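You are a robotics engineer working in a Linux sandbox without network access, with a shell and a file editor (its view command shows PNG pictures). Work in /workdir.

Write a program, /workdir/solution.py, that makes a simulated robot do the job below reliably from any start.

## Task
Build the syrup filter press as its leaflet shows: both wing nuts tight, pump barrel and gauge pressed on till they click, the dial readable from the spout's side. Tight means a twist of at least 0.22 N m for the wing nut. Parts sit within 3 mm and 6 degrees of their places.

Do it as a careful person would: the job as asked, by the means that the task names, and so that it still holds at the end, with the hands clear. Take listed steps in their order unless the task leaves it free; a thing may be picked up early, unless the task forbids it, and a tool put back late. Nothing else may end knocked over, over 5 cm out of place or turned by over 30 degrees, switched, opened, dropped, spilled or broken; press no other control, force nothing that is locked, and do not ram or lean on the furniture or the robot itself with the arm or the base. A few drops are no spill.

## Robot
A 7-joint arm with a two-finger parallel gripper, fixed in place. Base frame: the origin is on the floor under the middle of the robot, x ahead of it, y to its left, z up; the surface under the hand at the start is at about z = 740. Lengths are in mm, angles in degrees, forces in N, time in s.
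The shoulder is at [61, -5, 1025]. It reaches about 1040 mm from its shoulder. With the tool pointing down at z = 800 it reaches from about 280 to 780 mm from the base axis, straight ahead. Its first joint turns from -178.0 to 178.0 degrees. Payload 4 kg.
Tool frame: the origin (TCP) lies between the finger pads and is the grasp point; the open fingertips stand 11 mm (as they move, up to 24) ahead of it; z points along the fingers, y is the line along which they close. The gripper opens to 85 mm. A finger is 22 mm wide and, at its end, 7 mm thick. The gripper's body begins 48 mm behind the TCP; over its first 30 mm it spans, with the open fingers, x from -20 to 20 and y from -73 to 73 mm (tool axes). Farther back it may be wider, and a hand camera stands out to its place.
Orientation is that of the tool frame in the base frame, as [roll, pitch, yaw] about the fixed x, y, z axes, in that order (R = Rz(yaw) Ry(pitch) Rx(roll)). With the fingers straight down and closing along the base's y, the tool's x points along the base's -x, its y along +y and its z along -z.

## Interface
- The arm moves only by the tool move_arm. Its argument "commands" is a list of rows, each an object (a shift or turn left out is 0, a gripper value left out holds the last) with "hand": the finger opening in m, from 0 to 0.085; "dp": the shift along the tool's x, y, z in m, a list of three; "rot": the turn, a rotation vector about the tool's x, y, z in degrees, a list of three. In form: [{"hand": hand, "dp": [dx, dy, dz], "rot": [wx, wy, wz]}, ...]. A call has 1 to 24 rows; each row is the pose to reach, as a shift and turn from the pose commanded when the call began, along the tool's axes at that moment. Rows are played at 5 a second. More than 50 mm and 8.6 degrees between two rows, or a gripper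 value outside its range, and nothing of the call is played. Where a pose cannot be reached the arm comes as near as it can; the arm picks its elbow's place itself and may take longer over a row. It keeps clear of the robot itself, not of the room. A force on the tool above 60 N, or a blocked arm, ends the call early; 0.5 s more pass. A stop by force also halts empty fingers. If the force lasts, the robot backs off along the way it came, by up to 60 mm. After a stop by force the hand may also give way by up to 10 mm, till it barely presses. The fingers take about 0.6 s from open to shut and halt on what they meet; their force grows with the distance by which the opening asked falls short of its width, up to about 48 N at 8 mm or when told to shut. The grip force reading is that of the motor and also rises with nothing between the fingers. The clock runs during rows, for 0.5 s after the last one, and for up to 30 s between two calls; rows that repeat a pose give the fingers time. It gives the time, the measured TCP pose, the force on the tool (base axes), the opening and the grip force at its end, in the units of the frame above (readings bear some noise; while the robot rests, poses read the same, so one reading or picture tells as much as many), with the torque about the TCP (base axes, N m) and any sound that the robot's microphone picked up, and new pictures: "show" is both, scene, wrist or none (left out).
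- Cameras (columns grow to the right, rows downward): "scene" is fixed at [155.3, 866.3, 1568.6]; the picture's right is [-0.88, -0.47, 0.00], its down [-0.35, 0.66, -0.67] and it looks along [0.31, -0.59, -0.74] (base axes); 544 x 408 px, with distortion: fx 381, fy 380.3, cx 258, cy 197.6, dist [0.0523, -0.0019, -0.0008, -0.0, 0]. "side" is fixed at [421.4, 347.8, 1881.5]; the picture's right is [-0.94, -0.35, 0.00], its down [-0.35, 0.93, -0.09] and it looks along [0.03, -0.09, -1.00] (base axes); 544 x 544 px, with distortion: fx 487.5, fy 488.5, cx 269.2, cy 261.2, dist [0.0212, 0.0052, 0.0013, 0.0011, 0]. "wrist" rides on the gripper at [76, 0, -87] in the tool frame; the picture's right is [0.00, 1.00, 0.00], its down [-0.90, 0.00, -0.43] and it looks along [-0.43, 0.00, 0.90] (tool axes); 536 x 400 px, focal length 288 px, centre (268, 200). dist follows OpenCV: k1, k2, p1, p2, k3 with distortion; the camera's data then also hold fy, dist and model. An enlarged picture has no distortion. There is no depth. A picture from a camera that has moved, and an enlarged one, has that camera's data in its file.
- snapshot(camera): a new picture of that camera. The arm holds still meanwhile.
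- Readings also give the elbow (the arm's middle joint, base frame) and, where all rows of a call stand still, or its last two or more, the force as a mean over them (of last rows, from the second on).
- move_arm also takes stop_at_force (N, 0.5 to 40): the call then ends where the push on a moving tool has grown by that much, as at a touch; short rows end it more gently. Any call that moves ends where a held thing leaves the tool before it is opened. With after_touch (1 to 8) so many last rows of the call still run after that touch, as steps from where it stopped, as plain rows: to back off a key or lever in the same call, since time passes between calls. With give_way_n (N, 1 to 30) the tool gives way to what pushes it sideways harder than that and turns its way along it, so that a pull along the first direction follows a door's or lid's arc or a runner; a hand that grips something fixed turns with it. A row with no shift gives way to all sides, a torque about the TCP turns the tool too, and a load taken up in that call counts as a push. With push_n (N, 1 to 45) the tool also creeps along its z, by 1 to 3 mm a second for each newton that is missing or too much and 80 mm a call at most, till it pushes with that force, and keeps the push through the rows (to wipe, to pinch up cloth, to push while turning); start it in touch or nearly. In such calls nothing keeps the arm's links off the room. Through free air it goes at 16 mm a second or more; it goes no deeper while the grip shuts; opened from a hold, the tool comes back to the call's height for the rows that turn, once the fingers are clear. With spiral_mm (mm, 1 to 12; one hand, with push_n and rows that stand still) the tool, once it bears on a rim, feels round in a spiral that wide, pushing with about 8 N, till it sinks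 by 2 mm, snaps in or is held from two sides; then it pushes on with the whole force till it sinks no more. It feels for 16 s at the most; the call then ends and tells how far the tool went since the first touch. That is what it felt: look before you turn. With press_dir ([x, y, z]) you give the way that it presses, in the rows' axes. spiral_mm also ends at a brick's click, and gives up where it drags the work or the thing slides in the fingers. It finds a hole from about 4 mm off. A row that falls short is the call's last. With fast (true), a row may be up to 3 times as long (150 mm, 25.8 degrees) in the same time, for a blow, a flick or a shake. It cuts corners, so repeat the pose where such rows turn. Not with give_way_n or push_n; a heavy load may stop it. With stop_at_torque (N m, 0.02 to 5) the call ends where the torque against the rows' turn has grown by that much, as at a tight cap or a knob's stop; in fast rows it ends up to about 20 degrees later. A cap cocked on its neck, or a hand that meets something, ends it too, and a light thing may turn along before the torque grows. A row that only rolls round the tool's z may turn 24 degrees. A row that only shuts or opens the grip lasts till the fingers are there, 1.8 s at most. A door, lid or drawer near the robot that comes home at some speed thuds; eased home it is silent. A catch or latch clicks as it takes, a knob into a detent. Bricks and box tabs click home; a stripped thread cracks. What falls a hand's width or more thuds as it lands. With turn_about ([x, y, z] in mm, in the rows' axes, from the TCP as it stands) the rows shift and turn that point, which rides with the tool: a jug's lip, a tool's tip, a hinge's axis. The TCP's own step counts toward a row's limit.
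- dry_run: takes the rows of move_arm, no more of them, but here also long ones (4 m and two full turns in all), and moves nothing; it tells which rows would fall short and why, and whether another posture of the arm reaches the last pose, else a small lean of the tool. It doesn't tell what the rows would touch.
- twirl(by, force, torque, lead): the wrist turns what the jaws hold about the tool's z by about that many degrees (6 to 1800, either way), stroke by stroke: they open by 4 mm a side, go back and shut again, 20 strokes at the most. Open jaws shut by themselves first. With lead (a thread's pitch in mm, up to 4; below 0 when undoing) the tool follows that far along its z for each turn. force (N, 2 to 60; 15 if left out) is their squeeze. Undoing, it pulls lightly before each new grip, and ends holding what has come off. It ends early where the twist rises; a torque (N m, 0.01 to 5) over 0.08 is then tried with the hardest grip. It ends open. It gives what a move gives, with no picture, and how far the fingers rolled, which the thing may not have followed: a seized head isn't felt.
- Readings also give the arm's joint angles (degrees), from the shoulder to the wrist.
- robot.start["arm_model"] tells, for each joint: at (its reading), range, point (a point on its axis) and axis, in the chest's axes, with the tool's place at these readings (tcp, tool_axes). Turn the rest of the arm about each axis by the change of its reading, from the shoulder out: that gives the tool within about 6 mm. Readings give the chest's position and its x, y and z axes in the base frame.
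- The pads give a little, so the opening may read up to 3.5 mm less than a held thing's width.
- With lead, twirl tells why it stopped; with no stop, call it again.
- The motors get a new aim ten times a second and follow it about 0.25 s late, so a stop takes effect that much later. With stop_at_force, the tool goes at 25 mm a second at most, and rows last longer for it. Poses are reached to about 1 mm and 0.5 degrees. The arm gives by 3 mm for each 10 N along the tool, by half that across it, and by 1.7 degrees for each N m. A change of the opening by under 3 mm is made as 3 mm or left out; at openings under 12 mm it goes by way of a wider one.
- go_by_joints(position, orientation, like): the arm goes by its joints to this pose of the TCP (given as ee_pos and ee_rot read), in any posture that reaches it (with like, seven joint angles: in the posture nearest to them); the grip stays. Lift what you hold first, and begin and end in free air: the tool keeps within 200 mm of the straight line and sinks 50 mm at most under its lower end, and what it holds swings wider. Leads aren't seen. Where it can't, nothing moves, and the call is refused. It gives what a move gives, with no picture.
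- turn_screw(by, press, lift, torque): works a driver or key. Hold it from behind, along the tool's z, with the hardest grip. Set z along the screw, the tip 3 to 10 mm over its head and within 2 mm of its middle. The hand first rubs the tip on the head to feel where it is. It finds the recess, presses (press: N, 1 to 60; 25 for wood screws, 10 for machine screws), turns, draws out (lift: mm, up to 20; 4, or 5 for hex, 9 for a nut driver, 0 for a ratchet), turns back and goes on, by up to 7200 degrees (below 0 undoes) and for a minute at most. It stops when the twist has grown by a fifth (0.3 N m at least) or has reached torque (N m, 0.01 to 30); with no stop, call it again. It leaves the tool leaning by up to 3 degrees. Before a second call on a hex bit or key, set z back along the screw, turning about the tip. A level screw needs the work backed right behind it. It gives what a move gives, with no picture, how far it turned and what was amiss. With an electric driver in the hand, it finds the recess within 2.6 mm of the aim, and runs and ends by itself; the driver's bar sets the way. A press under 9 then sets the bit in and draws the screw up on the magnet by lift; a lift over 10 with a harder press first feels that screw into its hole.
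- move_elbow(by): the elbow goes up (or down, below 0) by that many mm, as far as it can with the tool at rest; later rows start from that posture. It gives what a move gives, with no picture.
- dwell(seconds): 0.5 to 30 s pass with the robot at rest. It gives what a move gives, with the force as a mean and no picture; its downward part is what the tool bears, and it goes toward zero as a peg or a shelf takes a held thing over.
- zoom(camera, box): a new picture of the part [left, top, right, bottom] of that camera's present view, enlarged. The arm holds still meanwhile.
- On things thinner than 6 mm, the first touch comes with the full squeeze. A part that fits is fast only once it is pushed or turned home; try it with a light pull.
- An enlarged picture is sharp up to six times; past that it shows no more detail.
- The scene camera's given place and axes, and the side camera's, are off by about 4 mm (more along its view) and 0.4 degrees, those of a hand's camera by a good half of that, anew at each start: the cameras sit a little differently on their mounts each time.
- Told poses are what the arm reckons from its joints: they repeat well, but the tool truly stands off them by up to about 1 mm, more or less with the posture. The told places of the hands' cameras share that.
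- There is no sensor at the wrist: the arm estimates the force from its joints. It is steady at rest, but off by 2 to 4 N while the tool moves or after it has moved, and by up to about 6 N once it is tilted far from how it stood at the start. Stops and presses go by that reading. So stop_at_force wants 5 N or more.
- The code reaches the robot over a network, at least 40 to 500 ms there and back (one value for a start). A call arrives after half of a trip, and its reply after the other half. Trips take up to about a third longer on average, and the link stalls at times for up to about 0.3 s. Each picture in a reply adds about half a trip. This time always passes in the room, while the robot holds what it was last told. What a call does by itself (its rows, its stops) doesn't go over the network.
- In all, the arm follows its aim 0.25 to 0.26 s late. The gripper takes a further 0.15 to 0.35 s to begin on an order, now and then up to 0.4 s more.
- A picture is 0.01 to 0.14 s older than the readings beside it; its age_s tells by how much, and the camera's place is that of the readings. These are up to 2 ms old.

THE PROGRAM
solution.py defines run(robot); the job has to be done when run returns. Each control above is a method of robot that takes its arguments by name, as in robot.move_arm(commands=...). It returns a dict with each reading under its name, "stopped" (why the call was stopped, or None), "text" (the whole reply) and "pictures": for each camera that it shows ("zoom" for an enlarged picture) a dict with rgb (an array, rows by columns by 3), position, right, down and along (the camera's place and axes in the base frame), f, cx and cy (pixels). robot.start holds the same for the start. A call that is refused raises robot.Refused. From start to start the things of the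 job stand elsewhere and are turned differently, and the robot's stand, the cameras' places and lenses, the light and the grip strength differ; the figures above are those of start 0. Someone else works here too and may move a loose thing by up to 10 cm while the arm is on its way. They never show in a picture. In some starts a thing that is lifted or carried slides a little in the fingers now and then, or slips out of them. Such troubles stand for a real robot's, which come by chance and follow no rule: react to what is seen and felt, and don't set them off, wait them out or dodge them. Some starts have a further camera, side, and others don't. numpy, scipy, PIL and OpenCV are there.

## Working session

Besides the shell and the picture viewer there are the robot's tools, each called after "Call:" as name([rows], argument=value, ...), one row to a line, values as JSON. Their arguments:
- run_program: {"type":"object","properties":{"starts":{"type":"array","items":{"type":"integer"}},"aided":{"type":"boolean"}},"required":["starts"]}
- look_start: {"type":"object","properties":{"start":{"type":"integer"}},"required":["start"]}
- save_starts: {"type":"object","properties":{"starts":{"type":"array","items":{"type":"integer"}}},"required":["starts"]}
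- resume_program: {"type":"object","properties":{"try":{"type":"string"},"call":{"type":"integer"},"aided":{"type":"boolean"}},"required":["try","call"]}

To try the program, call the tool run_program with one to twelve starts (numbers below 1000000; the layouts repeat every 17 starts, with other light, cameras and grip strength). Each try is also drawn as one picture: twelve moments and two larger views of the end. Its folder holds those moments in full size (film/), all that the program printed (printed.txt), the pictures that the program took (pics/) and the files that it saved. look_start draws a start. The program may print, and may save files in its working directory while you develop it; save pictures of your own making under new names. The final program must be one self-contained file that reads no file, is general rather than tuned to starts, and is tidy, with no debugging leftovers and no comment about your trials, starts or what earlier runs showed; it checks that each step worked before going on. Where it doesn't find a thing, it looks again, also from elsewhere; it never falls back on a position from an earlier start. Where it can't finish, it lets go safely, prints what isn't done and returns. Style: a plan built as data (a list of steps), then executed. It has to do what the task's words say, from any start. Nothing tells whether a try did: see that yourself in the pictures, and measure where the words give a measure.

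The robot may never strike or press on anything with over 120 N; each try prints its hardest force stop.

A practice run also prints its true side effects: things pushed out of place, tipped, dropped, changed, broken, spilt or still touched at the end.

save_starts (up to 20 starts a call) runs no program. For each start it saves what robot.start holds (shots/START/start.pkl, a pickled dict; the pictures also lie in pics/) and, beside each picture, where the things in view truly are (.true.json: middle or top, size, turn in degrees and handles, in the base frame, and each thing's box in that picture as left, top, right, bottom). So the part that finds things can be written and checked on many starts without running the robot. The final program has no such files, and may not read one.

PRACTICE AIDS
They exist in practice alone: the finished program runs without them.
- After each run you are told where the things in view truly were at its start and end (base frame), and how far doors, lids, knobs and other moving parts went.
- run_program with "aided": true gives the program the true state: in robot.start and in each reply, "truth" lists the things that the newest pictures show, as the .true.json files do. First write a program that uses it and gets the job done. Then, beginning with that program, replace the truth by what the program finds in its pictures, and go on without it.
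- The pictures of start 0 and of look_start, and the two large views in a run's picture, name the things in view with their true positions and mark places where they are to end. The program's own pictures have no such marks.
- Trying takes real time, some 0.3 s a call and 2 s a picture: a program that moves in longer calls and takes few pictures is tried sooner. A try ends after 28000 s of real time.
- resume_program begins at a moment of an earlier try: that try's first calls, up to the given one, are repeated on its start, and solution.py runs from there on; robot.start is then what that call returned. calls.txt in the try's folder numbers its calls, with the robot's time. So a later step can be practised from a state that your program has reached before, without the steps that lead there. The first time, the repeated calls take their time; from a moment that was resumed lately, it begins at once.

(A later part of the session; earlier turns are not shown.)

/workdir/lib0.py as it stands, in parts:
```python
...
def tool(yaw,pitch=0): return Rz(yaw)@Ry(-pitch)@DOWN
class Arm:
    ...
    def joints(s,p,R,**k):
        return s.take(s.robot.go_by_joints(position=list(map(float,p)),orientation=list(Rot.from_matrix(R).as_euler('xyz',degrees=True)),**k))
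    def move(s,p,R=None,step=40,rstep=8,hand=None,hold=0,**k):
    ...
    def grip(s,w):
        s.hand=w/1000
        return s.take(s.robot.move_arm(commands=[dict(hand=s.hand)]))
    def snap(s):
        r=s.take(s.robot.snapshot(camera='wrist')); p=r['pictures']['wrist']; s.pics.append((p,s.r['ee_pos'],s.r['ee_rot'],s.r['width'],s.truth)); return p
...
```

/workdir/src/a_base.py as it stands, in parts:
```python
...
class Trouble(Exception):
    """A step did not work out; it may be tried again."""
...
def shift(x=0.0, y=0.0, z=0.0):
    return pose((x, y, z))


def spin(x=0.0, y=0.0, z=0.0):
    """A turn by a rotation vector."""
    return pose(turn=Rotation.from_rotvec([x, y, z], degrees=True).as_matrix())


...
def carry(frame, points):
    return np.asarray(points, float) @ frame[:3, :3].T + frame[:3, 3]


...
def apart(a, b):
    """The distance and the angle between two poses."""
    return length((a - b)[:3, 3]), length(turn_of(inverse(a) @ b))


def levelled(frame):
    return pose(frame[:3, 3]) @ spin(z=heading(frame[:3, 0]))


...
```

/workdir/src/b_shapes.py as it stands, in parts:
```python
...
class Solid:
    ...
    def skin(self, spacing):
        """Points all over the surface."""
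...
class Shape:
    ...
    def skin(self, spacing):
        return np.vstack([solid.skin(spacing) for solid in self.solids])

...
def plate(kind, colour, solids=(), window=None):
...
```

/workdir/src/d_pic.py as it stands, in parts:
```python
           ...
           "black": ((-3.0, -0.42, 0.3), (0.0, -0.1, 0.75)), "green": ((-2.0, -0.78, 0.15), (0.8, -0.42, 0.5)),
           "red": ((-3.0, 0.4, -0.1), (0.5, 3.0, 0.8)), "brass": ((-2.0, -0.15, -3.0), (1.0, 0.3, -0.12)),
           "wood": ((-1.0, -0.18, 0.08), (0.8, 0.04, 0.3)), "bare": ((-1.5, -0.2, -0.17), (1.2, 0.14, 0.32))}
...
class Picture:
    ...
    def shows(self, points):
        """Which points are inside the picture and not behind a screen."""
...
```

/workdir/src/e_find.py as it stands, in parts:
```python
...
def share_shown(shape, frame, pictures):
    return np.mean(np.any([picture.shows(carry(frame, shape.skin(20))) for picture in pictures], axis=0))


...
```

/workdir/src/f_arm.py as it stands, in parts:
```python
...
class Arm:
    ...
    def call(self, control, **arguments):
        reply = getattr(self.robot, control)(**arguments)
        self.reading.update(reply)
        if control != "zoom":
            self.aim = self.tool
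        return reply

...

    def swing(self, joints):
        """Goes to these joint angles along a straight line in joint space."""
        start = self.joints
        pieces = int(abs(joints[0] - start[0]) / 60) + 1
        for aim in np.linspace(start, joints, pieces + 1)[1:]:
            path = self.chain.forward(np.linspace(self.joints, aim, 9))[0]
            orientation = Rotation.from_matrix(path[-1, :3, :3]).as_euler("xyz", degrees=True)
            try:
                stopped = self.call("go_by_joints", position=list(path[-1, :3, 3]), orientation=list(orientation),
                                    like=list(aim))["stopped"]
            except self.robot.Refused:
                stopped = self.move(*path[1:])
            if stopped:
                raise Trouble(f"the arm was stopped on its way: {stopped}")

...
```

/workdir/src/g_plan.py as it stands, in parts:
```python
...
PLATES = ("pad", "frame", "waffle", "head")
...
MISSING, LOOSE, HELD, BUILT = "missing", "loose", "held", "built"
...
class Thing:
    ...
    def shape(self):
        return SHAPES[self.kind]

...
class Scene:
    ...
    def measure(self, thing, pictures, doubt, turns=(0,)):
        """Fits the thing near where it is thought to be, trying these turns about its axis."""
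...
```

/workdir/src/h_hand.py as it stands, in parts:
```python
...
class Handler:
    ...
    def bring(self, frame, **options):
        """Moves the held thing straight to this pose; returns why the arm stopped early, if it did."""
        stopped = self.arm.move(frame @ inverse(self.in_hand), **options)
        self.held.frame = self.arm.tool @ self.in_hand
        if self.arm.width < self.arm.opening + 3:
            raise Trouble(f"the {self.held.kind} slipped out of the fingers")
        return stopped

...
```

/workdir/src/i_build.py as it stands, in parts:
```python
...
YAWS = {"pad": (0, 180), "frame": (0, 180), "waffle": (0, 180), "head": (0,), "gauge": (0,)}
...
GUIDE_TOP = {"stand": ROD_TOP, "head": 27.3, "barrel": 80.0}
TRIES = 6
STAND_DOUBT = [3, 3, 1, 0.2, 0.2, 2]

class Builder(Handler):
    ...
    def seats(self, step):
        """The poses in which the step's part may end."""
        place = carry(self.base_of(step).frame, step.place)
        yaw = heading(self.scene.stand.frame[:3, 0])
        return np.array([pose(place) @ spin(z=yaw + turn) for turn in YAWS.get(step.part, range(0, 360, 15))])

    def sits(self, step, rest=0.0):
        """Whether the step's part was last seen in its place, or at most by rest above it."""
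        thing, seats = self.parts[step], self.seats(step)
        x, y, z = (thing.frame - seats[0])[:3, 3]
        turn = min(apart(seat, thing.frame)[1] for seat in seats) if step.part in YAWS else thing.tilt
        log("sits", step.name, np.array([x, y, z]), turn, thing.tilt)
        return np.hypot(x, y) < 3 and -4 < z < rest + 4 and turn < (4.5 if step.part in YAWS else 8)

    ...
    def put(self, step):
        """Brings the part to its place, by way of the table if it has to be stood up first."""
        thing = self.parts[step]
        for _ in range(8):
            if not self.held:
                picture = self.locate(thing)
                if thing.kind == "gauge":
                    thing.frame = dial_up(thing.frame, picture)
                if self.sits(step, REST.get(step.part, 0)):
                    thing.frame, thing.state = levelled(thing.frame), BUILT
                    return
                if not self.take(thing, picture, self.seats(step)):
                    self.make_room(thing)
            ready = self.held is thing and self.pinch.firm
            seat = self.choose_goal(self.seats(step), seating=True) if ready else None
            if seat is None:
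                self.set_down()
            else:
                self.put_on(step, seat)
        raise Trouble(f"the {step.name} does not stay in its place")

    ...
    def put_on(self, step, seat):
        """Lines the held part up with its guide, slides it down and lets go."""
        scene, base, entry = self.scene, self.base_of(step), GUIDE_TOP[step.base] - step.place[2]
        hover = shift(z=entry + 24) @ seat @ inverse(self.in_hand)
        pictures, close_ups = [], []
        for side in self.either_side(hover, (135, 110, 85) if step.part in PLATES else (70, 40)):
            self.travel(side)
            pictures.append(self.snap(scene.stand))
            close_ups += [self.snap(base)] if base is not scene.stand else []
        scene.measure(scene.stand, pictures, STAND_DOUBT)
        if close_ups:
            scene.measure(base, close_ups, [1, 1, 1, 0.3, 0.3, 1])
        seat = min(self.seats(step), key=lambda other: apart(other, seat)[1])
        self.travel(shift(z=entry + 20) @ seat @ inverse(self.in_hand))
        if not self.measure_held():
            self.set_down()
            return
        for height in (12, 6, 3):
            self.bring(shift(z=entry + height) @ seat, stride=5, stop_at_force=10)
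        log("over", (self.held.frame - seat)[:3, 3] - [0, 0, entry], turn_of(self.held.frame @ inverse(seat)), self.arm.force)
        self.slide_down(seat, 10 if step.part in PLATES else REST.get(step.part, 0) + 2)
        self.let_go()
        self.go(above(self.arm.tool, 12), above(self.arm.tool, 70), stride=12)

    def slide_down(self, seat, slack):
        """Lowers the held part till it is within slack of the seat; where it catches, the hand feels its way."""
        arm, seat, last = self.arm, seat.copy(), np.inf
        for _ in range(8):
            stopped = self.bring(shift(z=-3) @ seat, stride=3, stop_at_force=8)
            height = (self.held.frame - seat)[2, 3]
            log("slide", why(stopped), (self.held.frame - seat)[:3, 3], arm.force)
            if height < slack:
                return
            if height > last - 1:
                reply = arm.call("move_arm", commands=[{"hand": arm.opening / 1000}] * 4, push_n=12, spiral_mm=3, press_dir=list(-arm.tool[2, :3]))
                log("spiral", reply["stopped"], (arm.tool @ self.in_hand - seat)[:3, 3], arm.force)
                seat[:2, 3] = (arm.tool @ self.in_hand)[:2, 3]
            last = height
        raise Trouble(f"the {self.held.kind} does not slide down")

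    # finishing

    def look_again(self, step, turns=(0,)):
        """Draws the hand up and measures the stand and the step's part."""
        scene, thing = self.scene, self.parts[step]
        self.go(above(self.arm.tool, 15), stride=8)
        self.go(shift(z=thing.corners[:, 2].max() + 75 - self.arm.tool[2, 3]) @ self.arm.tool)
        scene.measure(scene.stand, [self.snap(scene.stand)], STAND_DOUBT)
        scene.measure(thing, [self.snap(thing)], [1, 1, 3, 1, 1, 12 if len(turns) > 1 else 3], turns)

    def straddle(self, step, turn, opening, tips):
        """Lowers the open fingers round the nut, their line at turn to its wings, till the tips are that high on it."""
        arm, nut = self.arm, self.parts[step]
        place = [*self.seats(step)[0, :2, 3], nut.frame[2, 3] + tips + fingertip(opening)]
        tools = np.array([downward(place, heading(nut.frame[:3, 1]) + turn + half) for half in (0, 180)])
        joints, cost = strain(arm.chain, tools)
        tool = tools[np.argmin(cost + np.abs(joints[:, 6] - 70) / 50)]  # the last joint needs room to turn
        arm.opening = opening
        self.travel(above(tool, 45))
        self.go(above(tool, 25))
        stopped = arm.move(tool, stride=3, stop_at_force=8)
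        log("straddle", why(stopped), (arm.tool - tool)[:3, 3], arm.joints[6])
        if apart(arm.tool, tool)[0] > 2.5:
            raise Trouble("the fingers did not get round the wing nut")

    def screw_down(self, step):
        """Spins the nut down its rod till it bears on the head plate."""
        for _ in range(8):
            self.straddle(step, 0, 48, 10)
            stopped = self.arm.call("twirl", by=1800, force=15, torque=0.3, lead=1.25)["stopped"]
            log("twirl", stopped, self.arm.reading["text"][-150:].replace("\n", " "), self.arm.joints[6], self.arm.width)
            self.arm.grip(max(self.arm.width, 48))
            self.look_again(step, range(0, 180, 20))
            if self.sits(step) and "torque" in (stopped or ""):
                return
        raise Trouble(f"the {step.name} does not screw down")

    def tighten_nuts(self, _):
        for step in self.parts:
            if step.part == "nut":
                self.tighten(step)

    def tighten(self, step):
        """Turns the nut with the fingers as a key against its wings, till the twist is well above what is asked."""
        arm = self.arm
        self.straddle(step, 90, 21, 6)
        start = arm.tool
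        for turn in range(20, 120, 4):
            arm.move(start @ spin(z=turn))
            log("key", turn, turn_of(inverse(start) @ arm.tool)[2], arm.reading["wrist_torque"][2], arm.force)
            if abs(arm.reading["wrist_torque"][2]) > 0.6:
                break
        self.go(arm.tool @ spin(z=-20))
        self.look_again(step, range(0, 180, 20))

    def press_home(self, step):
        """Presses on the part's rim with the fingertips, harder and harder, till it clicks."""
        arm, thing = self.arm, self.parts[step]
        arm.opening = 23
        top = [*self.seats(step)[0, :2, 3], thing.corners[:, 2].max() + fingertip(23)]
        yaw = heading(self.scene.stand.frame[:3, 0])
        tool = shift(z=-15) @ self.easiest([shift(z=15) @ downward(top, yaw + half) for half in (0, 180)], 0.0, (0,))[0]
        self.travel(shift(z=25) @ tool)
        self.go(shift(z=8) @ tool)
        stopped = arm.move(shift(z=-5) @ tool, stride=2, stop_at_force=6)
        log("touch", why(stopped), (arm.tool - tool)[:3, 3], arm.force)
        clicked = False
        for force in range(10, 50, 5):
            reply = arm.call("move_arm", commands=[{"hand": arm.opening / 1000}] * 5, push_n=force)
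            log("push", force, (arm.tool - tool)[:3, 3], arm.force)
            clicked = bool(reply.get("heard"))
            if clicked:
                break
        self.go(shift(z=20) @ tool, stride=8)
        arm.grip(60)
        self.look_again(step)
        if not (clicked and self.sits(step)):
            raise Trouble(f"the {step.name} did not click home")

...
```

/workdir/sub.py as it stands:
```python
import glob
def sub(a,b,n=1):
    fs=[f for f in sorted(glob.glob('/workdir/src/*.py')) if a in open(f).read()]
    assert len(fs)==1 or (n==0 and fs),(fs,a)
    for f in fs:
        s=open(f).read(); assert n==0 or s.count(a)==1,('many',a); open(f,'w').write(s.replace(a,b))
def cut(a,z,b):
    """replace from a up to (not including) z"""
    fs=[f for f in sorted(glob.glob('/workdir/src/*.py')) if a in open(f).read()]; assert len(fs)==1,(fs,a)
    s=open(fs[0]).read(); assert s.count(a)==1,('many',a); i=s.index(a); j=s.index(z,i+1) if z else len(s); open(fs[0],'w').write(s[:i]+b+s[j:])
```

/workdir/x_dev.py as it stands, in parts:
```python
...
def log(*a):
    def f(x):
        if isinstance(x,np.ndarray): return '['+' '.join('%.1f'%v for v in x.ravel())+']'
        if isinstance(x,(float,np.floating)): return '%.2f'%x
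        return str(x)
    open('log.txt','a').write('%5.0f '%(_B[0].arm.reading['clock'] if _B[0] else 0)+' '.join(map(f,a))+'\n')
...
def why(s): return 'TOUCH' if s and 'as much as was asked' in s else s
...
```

View /workdir/v/m.png

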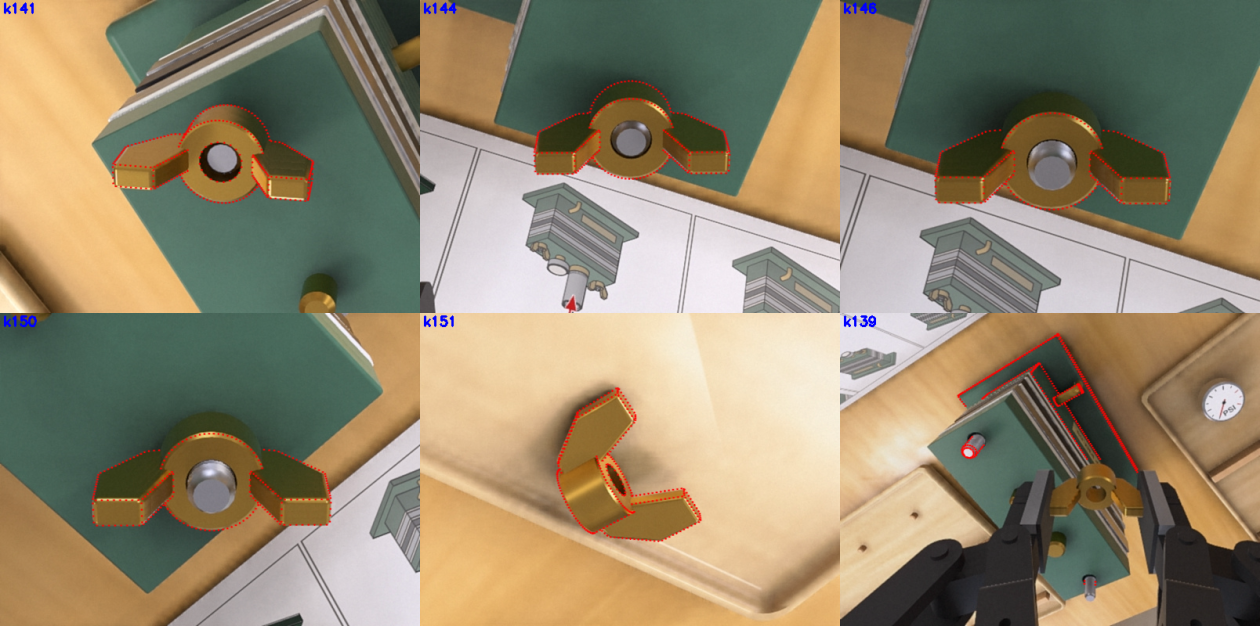

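```bash
cd /workdir && cat t_plan.py | head -30 && python3 - <<'EOF'
from sub import *
sub('''    return np.mean(np.any([picture.shows(carry(frame, shape.skin(20))) for picture in pictures], axis=0))''','''    """How much of the shape, its underside apart, shows in one picture or another."""
    points = carry(frame, shape.skin(20))
    points = points[points[:, 2] > points[:, 2].min() + 4]
    return np.mean(np.any([picture.shows(points) for picture in pictures], axis=0))''')
sub('"brass": ((-2.0, -0.15, -3.0)','"brass": ((-2.0, -0.6, -3.0)')
sub('''        return np.hypot(x, y) < 3 and -4 < z < rest + 4 and turn < (4.5 if step.part in YAWS else 8)''','''        return np.hypot(x, y) < 4 and -4 < z < rest + 4 and turn < (4.5 if step.part in YAWS else 8)''')
sub('''                    thing.frame, thing.state = levelled(thing.frame), BUILT
''','''                    thing.frame = self.nearest_seat(step, thing.frame) if step.part in PLATES else levelled(thing.frame)
                    thing.state = BUILT
''')
sub('''    def sits(self''','''    def nearest_seat(self, step, frame):
        return min(self.seats(step), key=lambda seat: apart(seat, frame)[1])

    def sits(self''')
sub('''        thing, seats = self.parts[step], self.seats(step)
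        x, y, z = (thing.frame - seats[0])[:3, 3]
        turn = min(apart(seat, thing.frame)[1] for seat in seats) if step.part in YAWS else thing.tilt
''','''        thing = self.parts[step]
        seat = self.nearest_seat(step, thing.frame)
        x, y, z = (thing.frame - seat)[:3, 3]
        turn = apart(seat, thing.frame)[1] if step.part in YAWS else thing.tilt
''')
sub('seat = min(self.seats(step), key=lambda other: apart(other, seat)[1])','seat = self.nearest_seat(step, seat)')
cut('''        arm, seat, last = self.arm, seat.copy(), np.inf''','''    # finishing''','''        arm, seat = self.arm, seat.copy()
        for _ in range(4):
            stopped = self.bring(shift(z=-3) @ seat, stride=4, stop_at_force=12)
            log("slide", why(stopped), (self.held.frame - seat)[:3, 3], arm.force)
            if (self.held.frame - seat)[2, 3] < slack:
                return
            reply = arm.push(12, spiral_mm=3, press_dir=list(-arm.tool[2, :3]))
            log("spiral", reply["stopped"][18:50], (arm.tool @ self.in_hand - seat)[:3, 3], arm.force)
            seat[:2, 3] = (arm.tool @ self.in_hand)[:2, 3]
        raise Trouble(f"the {self.held.kind} does not slide down")

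''')
sub('''    def swing(self''','''    def push(self, force, **options):
        """Presses along the tool with that force for a second."""
        return self.call("move_arm", commands=[{"hand": self.opening / 1000}] * 5, push_n=force, **options)

    def swing(self''')
sub('''reply = arm.call("move_arm", commands=[{"hand": arm.opening / 1000}] * 5, push_n=force)''','reply = arm.push(force)')
sub('np.abs(joints[:, 6] - 70) / 50','np.abs(joints[:, 6] - 80) / 50')
cut('''    def screw_down(self''','''    def press_home''','''    def screw_down(self, step):
        """Spins the nut down its rod till it bears on the head plate."""
        for _ in range(8):
            self.straddle(step, 0, 48, 10)
            stopped = self.arm.call("twirl", by=1800, force=25, torque=0.3, lead=1.25)["stopped"]
            log("twirl", stopped, self.arm.reading.get("fingers rolled"), self.arm.joints[6], self.arm.width)
            self.arm.grip(max(self.arm.width, 48))
            self.look_again(step)
            if self.sits(step) and stopped:
                return
        raise Trouble(f"the {step.name} does not screw down")

    def tighten_nuts(self, _):
        for step in self.parts:
            if step.part == "nut" and not any(self.tighten(step) for _ in range(6)):
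                raise Trouble(f"the {step.name} does not get tight")

    def tighten(self, step):
        """Turns the nut by one stroke with the fingers as a key against its wings; returns whether it is tight."""
        arm = self.arm
        self.straddle(step, 90, 21, 6)
        start, twists = arm.tool, [0.0]
        for turn in range(28, 120, 3):
            arm.move(start @ spin(z=turn))
            twists.append(arm.reading["wrist_torque"][2])
            if min(twists[-2:]) > KEY_TWIST:
                break
        log("key", turn, np.array(twists) * 10)
        arm.grip(32)
        self.look_again(step)
        return min(twists[-2:]) > KEY_TWIST and self.sits(step)

''')
sub('TRIES = 6\n','KEY_TWIST = 0.42  # N m; well above the 0.22 that make a wing nut tight, as the reading is coarse\nTRIES = 6\n')
sub('def look_again(self, step, turns=(0,)):','def look_again(self, step):')
sub('''        scene.measure(thing, [self.snap(thing)], [1, 1, 3, 1, 1, 12 if len(turns) > 1 else 3], turns)''','''        turns = range(0, 180, 15) if step.part == "nut" else (0,)
        scene.measure(thing, [self.snap(thing, 12)], [0.7, 0.7, 3, 1, 1, 8], turns)''')
EOF
```

```text
from dev import *
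load('a_base','b_shapes','c_kin','d_pic','g_plan')
import json
def world(i):
    seen={}
    for f in glob.glob(f'shots/{i}/pics/*.true.json'):
        for t in json.load(open(f))['things']: seen[(t['name'],tuple(t['centre']))]=t
    out=[]
    for t in seen.values():
        k={'press plate tray':'plate tray','filter pad tray':'pad tray'}.get(t['name'],NAMES[t['name']])
        out.append(Thing(k,pose(t['centre'])@spin(z=t['yaw'])@spin(x=90 if t['tilt']>60 else 0)@pose(-SHAPES[k].middle)))
        if k=='frame' and t['tilt']>2: out[-1].frame[2,3]=max(out[-1].frame[2,3],760)
    pads=[t for t in out if t.kind=='pad']
    if not any(t.kind=='pad tray' for t in out):
        c=np.mean([t.middle for t in pads],0); R=pads[0].frame[:3,:3]
        out.append(Thing('pad tray',pose([c[0],c[1],740],R)@spin(z=-90)@shift(y=42)))
    return out,Chain(pickle.load(open(f'shots/{i}/start.pkl','rb')))
def lean(T): return np.degrees(np.arctan2(T[2,0],-T[2,2]))
if __name__=='__main__':
  for i in range(17):
    W,K=world(i); S=[t for t in W if t.kind=='stand'][0].frame; z=50; s=''; t0=time.time()
    for k in ['pad','frame','pad','waffle','pad','frame','pad','head','nut','nut','gauge','barrel','plunger']:
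        c=[t for t in W if t.kind==k and t.seat is None]
        if not c: s+=' %s:-'%k[:2]; continue
        t=c[0]
        if k in PLATES: seat=shift(z=z); z+=THICKNESS[k]; yaws=[0] if k=='head' else [0,180]
        elif k=='nut': seat=shift(66*(1 if len(c)>1 else -1),0,138); yaws=range(0,360,30)
        elif k=='gauge': seat=shift(22,0,z); yaws=[0]
        else: seat=shift(-22,0,z+(0 if k=='barrel' else 15)); yaws=range(0,360,30)
        R=Relief([u for u in W if u is not t],740)
```

```bash
cd /workdir; ls; wc -l src/*; cat build.sh
```

```text
blob.py
blob_.py
build.sh
cal.pkl
dev.py
e1.py
e2.py
e3.py
e4.py
e5.py
e6.py
fits.pkl
kin0.py
kv.py
lg.sh
lib0.py
mont.py
pics
prof.py
runs
shots
solution.py
src
src_old1
src_old2
start0
sub.py
t1.py
t_c.py
t_cal.py
t_close.py
t_col.py
t_col2.py
t_d.py
t_dbg.py
t_dbg2.py
t_dbg3.py
t_find.py
t_fit.py
t_k.py
t_near.py
t_plan.py
t_shape.py
t_sum.py
t_view.py
tab.py
v
x_dev.py
   96 src/a_base.py
  240 src/b_shapes.py
   58 src/c_kin.py
  165 src/d_pic.py
  184 src/e_find.py
  114 src/f_arm.py
  327 src/g_plan.py
  259 src/h_hand.py
  286 src/i_build.py
 1729 total
#!/bin/bash
# usage: build.sh [extra files]
cd /workdir; cat src/*.py "$@" > solution.py; python3 -c "import ast;ast.parse(open('solution.py').read())"
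```

```bash
cd /workdir; cat src/a_base.py src/b_shapes.py src/c_kin.py
```

```text
"""Builds the syrup filter press: finds the parts with the hand camera, then works through PLAN."""
from dataclasses import dataclass
from functools import cache

import cv2
import numpy as np
from scipy.spatial import ConvexHull, KDTree
from scipy.spatial.transform import Rotation

# Lengths are in mm and angles in degrees. A pose is a 4 x 4 matrix in the base frame.

UP = np.array([0.0, 0.0, 1.0])
TABLE = 740.0


class Trouble(Exception):
    """A step did not work out; it may be tried again."""


# ---------------------------------------------------------------- poses

def pose(place=(0, 0, 0), turn=None):
    result = np.eye(4)
    result[:3, 3] = place
    if turn is not None:
        result[:3, :3] = turn
    return result


def shift(x=0.0, y=0.0, z=0.0):
    return pose((x, y, z))


def spin(x=0.0, y=0.0, z=0.0):
    """A turn by a rotation vector."""
    return pose(turn=Rotation.from_rotvec([x, y, z], degrees=True).as_matrix())


def inverse(frame):
    return pose(-frame[:3, :3].T @ frame[:3, 3], frame[:3, :3].T)


def carry(frame, points):
    return np.asarray(points, float) @ frame[:3, :3].T + frame[:3, 3]


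def turn_of(frame):
    return Rotation.from_matrix(frame[:3, :3]).as_rotvec(degrees=True)


def heading(vector):
    return np.degrees(np.arctan2(vector[1], vector[0]))


def angle(a, b):
    return np.degrees(np.arccos(np.clip(unit(a) @ unit(b), -1, 1)))


def wrap(degrees):
    return (degrees + 180) % 360 - 180


def length(vector):
    return np.sqrt(np.einsum("...i,...i", vector, vector))


def unit(vector):
    return np.asarray(vector, float) / np.maximum(length(vector), 1e-9)[..., None]


def between(a, b, share):
    """The pose at that share of the way from a to b."""
    turn = spin(*share * turn_of(inverse(a) @ b))
    return pose(a[:3, 3] + share * (b[:3, 3] - a[:3, 3]), (a @ turn)[:3, :3])


def apart(a, b):
    """The distance and the angle between two poses."""
    return length((a - b)[:3, 3]), length(turn_of(inverse(a) @ b))


def levelled(frame):
    return pose(frame[:3, 3]) @ spin(z=heading(frame[:3, 0]))


def downward(place, yaw, lean=0.0):
    """A tool pose with the camera's side toward yaw; a lean above 0 raises that side."""
    return pose(place) @ spin(z=yaw) @ spin(y=-lean) @ spin(x=180)


MAP_CORNER, MAP_SIZE = np.array([-300, -800]), (1400, 1900)


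def cells(points):
    """Where points lie in a map of the table with one cell for each square millimetre."""
    return np.clip(np.rint(points[..., :2]).astype(np.int32) - MAP_CORNER, 0, np.array(MAP_SIZE) - 1)


# ---------------------------------------------------------------- shapes

def ring(radius, z, at=(0, 0), count=None):
    turns = np.linspace(0, 2 * np.pi, count or int(np.clip(4 * radius, 20, 56)), endpoint=False)
    return np.c_[at[0] + radius * np.cos(turns), at[1] + radius * np.sin(turns), np.full(len(turns), z)]


def block(xs, ys, zs):
    return np.array([(x, y, z) for x in xs for y in ys for z in zs], float)


def turned(profile, at=(0, 0)):
    """Corners of a round body from its (radius, z) profile."""
    count = len(ring(max(radius for radius, _ in profile), 0))
    return np.vstack([ring(radius, z, at, count) for radius, z in profile])


def spread_along(a, b, spacing):
    count = max(1, round(length(b - a) / spacing))
    return a + (np.arange(count)[:, None] + 0.5) / count * (b - a)


class Solid:
    """A convex body of one colour."""

    def __init__(self, colour, corners):
        self.colour, self.corners = colour, np.asarray(corners, float)
        self.hull = ConvexHull(self.corners)
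        self.planes = np.unique(self.hull.equations.round(4), axis=0)
        self.hull_points = np.vstack([self.corners, self.scatter(int(self.hull.area / 1000) + 1)[0]])

    def edges(self, spacing):
        """Rows of: a point on an edge, the edge's direction, and the normals of its two faces."""
        normals = self.hull.equations[:, :3]
        for face, (corners, neighbours) in enumerate(zip(self.hull.simplices, self.hull.neighbors)):
            for opposite, other in enumerate(neighbours):
                if other > face and normals[face] @ normals[other] < 0.99999:
                    a, b = self.corners[np.delete(corners, opposite)]
                    for point in spread_along(a, b, spacing):
                        yield np.r_[point, unit(b - a), normals[face], normals[other]]

    def skin(self, spacing):
        """Points all over the surface."""
        found = []
        for a, b, c in self.corners[self.hull.simplices]:
            count = int(max(length(b - a), length(c - a), length(c - b)) / spacing) + 1
            u, v = np.mgrid[:count + 1, :count + 1].reshape(2, -1, 1) / count
            found.append((a + u * (b - a) + v * (c - a))[(u + v)[:, 0] < 1.001])
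        found = np.vstack(found)
        return found[np.unique(np.round(found / spacing * 1.5), axis=0, return_index=True)[1]]

    def scatter(self, count):
        """Evenly scattered points on the surface, and their normals."""
        a, b, c = self.corners[self.hull.simplices.T]
        areas = np.cumsum(length(np.cross(b - a, c - a)))
        faces = np.searchsorted(areas, (np.arange(count) + 0.5) / count * areas[-1])
        u, v = (np.arange(count) * np.array([[0.7549], [0.5698]]) % 1)[..., None]
        points = a[faces] + np.sqrt(u) * ((1 - v) * (b - a)[faces] + v * (c - a)[faces])
        return points, self.hull.equations[faces, :3]

    def hides(self, eye, points, slack):
        """Which of the points lie behind this body (grown by slack) as seen from the eye."""
        start = self.planes[:, :3] @ eye + self.planes[:, 3] - slack
        rate = (points - eye) @ self.planes[:, :3].T + 1e-9
        crossing = -start / rate
        enter = np.where(rate < 0, crossing, 0).max(1)
        return enter < np.where(rate > 0, crossing, 1).min(1).clip(max=1)

    def tops(self, frame, places):
        """The height of this body's top over each place, or 0 beside it."""
        planes = self.planes @ inverse(frame)
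        rise = planes[:, 2] + 1e-7
        levels = -(places @ planes[:, :2].T + planes[:, 3]) / rise
        top = levels[..., rise > 0].min(-1)
        return np.where(top >= levels[..., rise < 0].max(-1), top, 0)


class Shape:
    """Convex bodies, with marks on their level faces: (colour, closed outline, +1 on top or -1 below)."""

    def __init__(self, solids, marks=(), spacing=1.5):
        self.solids, self.marks = [Solid(*solid) for solid in solids], marks
        rows = [row for solid in self.solids for row in solid.edges(spacing)]
        for _, outline, side in marks:
            for a, b in zip(outline, np.roll(outline, 1, 0)):
                rows += [np.r_[point, unit(b - a), side * UP, side * UP] for point in spread_along(a, b, spacing)]
        self.edges = np.array(rows).reshape(-1, 4, 3)
        facing = (self.edges[:, 2] * self.edges[:, 3]).sum(1)
        self.sharp = (facing < 0.85) | (facing > 0.999999)
        self.corners = np.vstack([solid.corners for solid in self.solids])
        self.unlike_wood = any(solid.colour not in (None, "wood", "brass") for solid in self.solids)
        self.middle = (self.corners.min(0) + self.corners.max(0)) / 2
        self.radius = length(self.corners - self.middle).max()

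    @cache
    def skin(self, spacing):
        return np.vstack([solid.skin(spacing) for solid in self.solids])

    @cache
    def patches(self):
        """For each colour: points on the faces of that colour, and their normals scaled by the area around them."""
        found, total = {}, sum(solid.hull.area for solid in self.solids)
        for solid in self.solids:
            count = int(60 + (400 + self.radius ** 2 / 25) * solid.hull.area / total)
            points, normals = solid.scatter(count)
            colours = np.full(count, solid.colour)
            for colour, outline, side in self.marks:
                rim = ConvexHull(outline[:, :2]).equations
                inside = (points[:, :2] @ rim[:, :2].T + rim[:, 2]).max(1) < 0
                colours = np.where(inside & (np.abs(points[:, 2] - outline[0, 2]) < 0.01), colour, colours)
            for point, normal, colour in zip(points, normals, colours):
                if colour and not self.hides(point + 0.6 * normal, point[None] + 0.5 * normal, 0)[0]:
                    found.setdefault(str(colour), []).append([point, normal * solid.hull.area / count])
        return {colour: np.float32(rows).transpose(1, 0, 2) for colour, rows in found.items()}

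    def hides(self, eye, points, slack):
        return np.any([solid.hides(eye, points, slack) for solid in self.solids], axis=0)

    def outline(self, eye):
        """Points and directions of the edges that show from the eye, and how plainly: creases less than outlines."""
        points, directions = self.edges[:, 0], self.edges[:, 1]
        faces = np.einsum("nij,nj->ni", self.edges[:, 2:], unit(eye - points))
        shown = (faces.max(1) > 0) & (self.sharp | (faces.min(1) <= 0))
        shown[shown] = ~self.hides(eye, points[shown], -0.15)
        crease = (faces.min(1) > 0) & (np.abs(faces[:, 0] - faces[:, 1]) > 1e-6)
        return points[shown], directions[shown], np.where(crease, 0.4, 1.0)[shown]


def joined(members):
    """One shape from several, each given with its frame."""
    return Shape([(solid.colour, carry(frame, solid.corners)) for shape, frame in members for solid in shape.solids],
                 [(colour, carry(frame, outline), side) for shape, frame in members for colour, outline, side in shape.marks],
                 spacing=2.5)


# Each part's frame has its origin under its middle and z up, as it sits in the finished press.
# The stand's x points to the spout's end, and the spout is on its -y side.
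ROD_X, ROD_TOP, BLOCK_TOP = 66.0, 138.0, 50.0
GAUGE_X, PUMP_X = 23.0, -21.0
PLATE_WIDTH = 58.0
NEEDLE = 225.0  # where the gauge's needle points when the dial reads from -y
THICKNESS = {"pad": 5.0, "frame": 12.0, "waffle": 12.0, "head": 15.0}


def plate(kind, colour, solids=(), window=None):
    top = THICKNESS[kind]
    marks = []
    for z, side in ((top, 1), (0, -1)):
        marks += [(None, ring(5, z, (x, 0)), side) for x in (-ROD_X, ROD_X)]
        if window:
            marks.append((None, block(*window, [z])[[0, 1, 3, 2]], side))
    return Shape([(colour, block((-77.5, 77.5), (-29, 29), (0, top))), *solids], marks, 2.5)


def wing(side):
    profile = [(7, 1), (11.5, 2), (19, 12.1), (19, 23), (11.2, 23), (6.5, 11)]
    return [(side * x, y, z) for x, z in profile for y in (-2.25, 2.25)]


def tent_half(foot):
    """One half of the leaflet, which stands like a tent."""
    return [(x, y + layer, z) for x in (-210, 210) for y, z in ((foot, 0), (56, 265)) for layer in (-0.5, 0.5)]


def tray(depth, posts):
    """A tray with two rails across it, and posts given as (radius, top, x)."""
    walls = [block((-170, 170), (side * 124, side * 130), (0, depth)) for side in (-1, 1)]
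    walls += [block((side * 164, side * 170), (-130, 130), (0, depth)) for side in (-1, 1)]
    rails = [block((-163, 163), (y - 4, y + 4), (6, 18)) for y in (-97, 13)]
    posts = [turned([(radius, 6), (radius, top)], (x, 88)) for radius, top, x in posts]
    return Shape([("wood", corners) for corners in [block((-169, 169), (-129, 129), (0, 6)), *walls, *rails, *posts]],
                 spacing=5.0)


SHAPES = {
    "pad tray": tray(18, [(3.5, 18, 19), (3.5, 18, 109)]),
    "plate tray": tray(20, [(3.5, 18, -114), (18, 31, 75)]),
    "leaflet": Shape([("paper", tent_half(-96)), (None, tent_half(96))], spacing=5.0),
    "stand": Shape([("green", block((-89.7, 89.7), (-54.8, 54.8), (0, 10))),
                    ("green", block((-77.5, 77.5), (-28.5, 28.5), (10, BLOCK_TOP))),
                    *[(None, turned([(4, BLOCK_TOP), (4, ROD_TOP - 1.5), (3, ROD_TOP)], (x, 0))) for x in (-ROD_X, ROD_X)],
                    ("brass", carry(shift(45, 0, 35) @ spin(x=90), turned([(4, 29), (4, 53)])))], spacing=2.5),
    "pad": plate("pad", "white"),
    "frame": plate("frame", "grey", window=((-49, 49), (-20, 20))),
    "waffle": plate("waffle", "black"),
    "head": plate("head", "green", [("brass", turned([(3.85, 15), (3.85, 25.5), (2.8, 27.3)], (GAUGE_X, 0))),
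                                    ("brass", turned([(6.85, 15), (6.85, 24.6), (5.55, 26.4)], (PUMP_X, 0)))]),
    "nut": Shape([("brass", turned([(9, 0), (9, 11)])), ("brass", wing(1)), ("brass", wing(-1))],
                 [(None, ring(4.4, 11), 1), (None, ring(4.4, 0), -1)], 1.0),
    "gauge": Shape([("brass", turned([(8, 0), (8, 15)])), (None, turned([(18, 15), (18, 27.5), (16, 29)]))],
                   [("white", ring(15.9, 29), 1)]),
    "barrel": Shape([("brass", turned([(16.9, 0), (16.9, 12.5)])), ("grey", turned([(16.4, 12.5), (16.4, 80)]))],
                    [("black", ring(12.5, 80), 1)]),
    "plunger": Shape([("pale", turned([(12, 0), (12, 10)])), (None, turned([(4, 10), (4, 78)])),
                      ("pale", turned([(12, 51), (12, 61)])),
                      ("red", turned([(10, 77), (15, 83), (15, 98), (10, 104)]))]),
}


def fingertip(width):
    """How far the fingertips stand ahead of the TCP at this opening."""
    return np.sqrt(57 ** 2 - (width / 2 - 6) ** 2) - 32.7


def finger_pair(width, profile, layer):
    """Two mirrored bodies from an (x, z) profile at the fingertip, between two distances from the gripping face."""
    return [(None, [(end * x, side * (width / 2 + y), fingertip(width) + z)
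                    for x, z in profile for end in (-1, 1) for y in layer]) for side in (-1, 1)]


def pad_profile(margin=0.0):
    turns = np.radians(np.linspace(0, 90, 7))
    return [(11 + margin, -37.5), *zip(6 + margin + 5 * np.cos(turns), 5 * np.sin(turns) - 5)]


def finger_pads(width):
    """The two finger pads, rubber and backing, in the tool frame."""
    return Shape(finger_pair(width, pad_profile(), (0, 1.5)) + finger_pair(width, pad_profile(), (1.5, 6.6)), spacing=1.0)


@cache
def fingers(width, stroke=0.0, margin=0.0):
    """The room that the fingers need to close to this width from stroke further out, with a margin sideways."""
    return Shape(finger_pair(width, pad_profile(margin), (0, stroke / 2 + 7 + margin))
                 + finger_pair(width, [(8 + margin, -38), (8 + margin, -7)], (0, stroke / 2 + 14 + margin)), spacing=50)


@cache
def hand(width, near=False):
    """Behind the fingers: their links and the gripper's body, and unless near is set, the camera and the wrist."""
    half, tip = width / 2, fingertip(width)
    links = [(half, tip - 38), (half + 15, tip - 33), (half + 32, tip - 45), (64 + width / 8.5, tip - 82),
             (64 + width / 8.5, -100), (10, -100), (10, -70)]
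    bodies = [[(x, side * y, z) for x in (-19.5, 19.5) for y, z in links] for side in (-1, 1)]
    bodies += [block((-20, 20), (-45, 45), (-100, -48)), turned([(38, -135), (38, -97)]),
               block((-57, -20), (-20, 20), (-114, -77)), block((63, 101), (-15, 15), (-135, -75)),
               block((0, 80), (-47, 47), (-162, -133)), turned([(46, -360), (46, -135)])]
    return Shape([(None, corners) for corners in (bodies[:3] if near else bodies)], spacing=50)


# ---------------------------------------------------------------- the arm's joints

class Chain:
    """Forward and inverse kinematics from the robot's arm model, for many poses at once."""

    def __init__(self, start):
        model = start["arm_model"]
        chest = pose(start["chest position"], np.transpose(start["chest axes"]))
        self.at = np.array(model["at"])
        self.low, self.high = np.transpose(model["range"])
        self.low[5] = 0.0  # the wrist always bends the same way
        self.points = carry(chest, model["point"])
        self.axes = unit(np.array(model["axis"]) @ chest[:3, :3].T)
        self.tool = chest @ pose(model["tcp"], Rotation.from_matrix(np.transpose(model["tool_axes"])).as_matrix())
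        self.foot = self.points[0] * [1, 1, 0]

    def forward(self, joints):
        """Tool poses, and a point and the direction of each joint's axis."""
        joints = np.atleast_2d(joints)
        frames = np.tile(np.eye(4), (len(joints), 1, 1))
        step = frames.copy()
        points, axes = [], []
        for point, axis, turn in zip(self.points, self.axes, np.radians(joints - self.at).T):
            points.append(frames[:, :3, :3] @ point + frames[:, :3, 3])
            axes.append(frames[:, :3, :3] @ axis)
            step[:, :3, :3] = Rotation.from_rotvec(turn[:, None] * axis).as_matrix()
            step[:, :3, 3] = point - step[:, :3, :3] @ point
            frames = frames @ step
        return frames @ self.tool, np.stack(points, 1), np.stack(axes, 1)

    def solve(self, tools, swivel=0.0):
        """Joint angles with the third joint at swivel, and how far each set is from its limits."""
        tools = np.reshape(tools, (-1, 4, 4))
        wrists = tools[:, :3, 3] - 310 * tools[:, :3, 2] - self.foot
        bearing = np.degrees(np.arctan2(wrists[:, 1], wrists[:, 0]))
        joints = np.tile([0.0, 35, swivel, 85, 0, 60, 0], (len(tools), 1))
        joints[:, 0] = bearing + 0.7 * swivel
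        joints[:, 6] = np.degrees(np.arctan2(tools[:, 1, 1], tools[:, 0, 1])) + 90 - bearing
        free = [0, 1, 3, 4, 5, 6]
        for _ in range(40):
            reached, points, axes = self.forward(joints)
            turn = Rotation.from_matrix(tools[:, :3, :3] @ reached[:, :3, :3].transpose(0, 2, 1)).as_rotvec()
            miss = np.hstack([(tools - reached)[:, :3, 3] / 300, turn])
            if np.abs(miss).max() < 2e-4:
                break
            levers = np.cross(axes, reached[:, None, :3, 3] - points) / 300
            slopes = np.concatenate([levers, axes], 2)[:, free]
            normal = slopes @ slopes.transpose(0, 2, 1) + 1e-3 * np.eye(6)
            step = np.degrees(np.linalg.solve(normal, slopes @ miss[..., None])[..., 0])
            joints[:, free] += step / np.maximum(1, np.abs(step).max(1, keepdims=True) / 25)
            joints[:, 3] = np.maximum(joints[:, 3], 3)
            flipped = joints[:, 5] < 0
            joints[flipped, 4:] = joints[flipped, 4:] * [1, -1, 1] + [180, 0, 180]
        joints = wrap(joints)
        margin = np.minimum(joints - self.low, self.high - joints).min(1)
        return joints, np.where(length(miss) < 0.005, margin, -99.0)
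```

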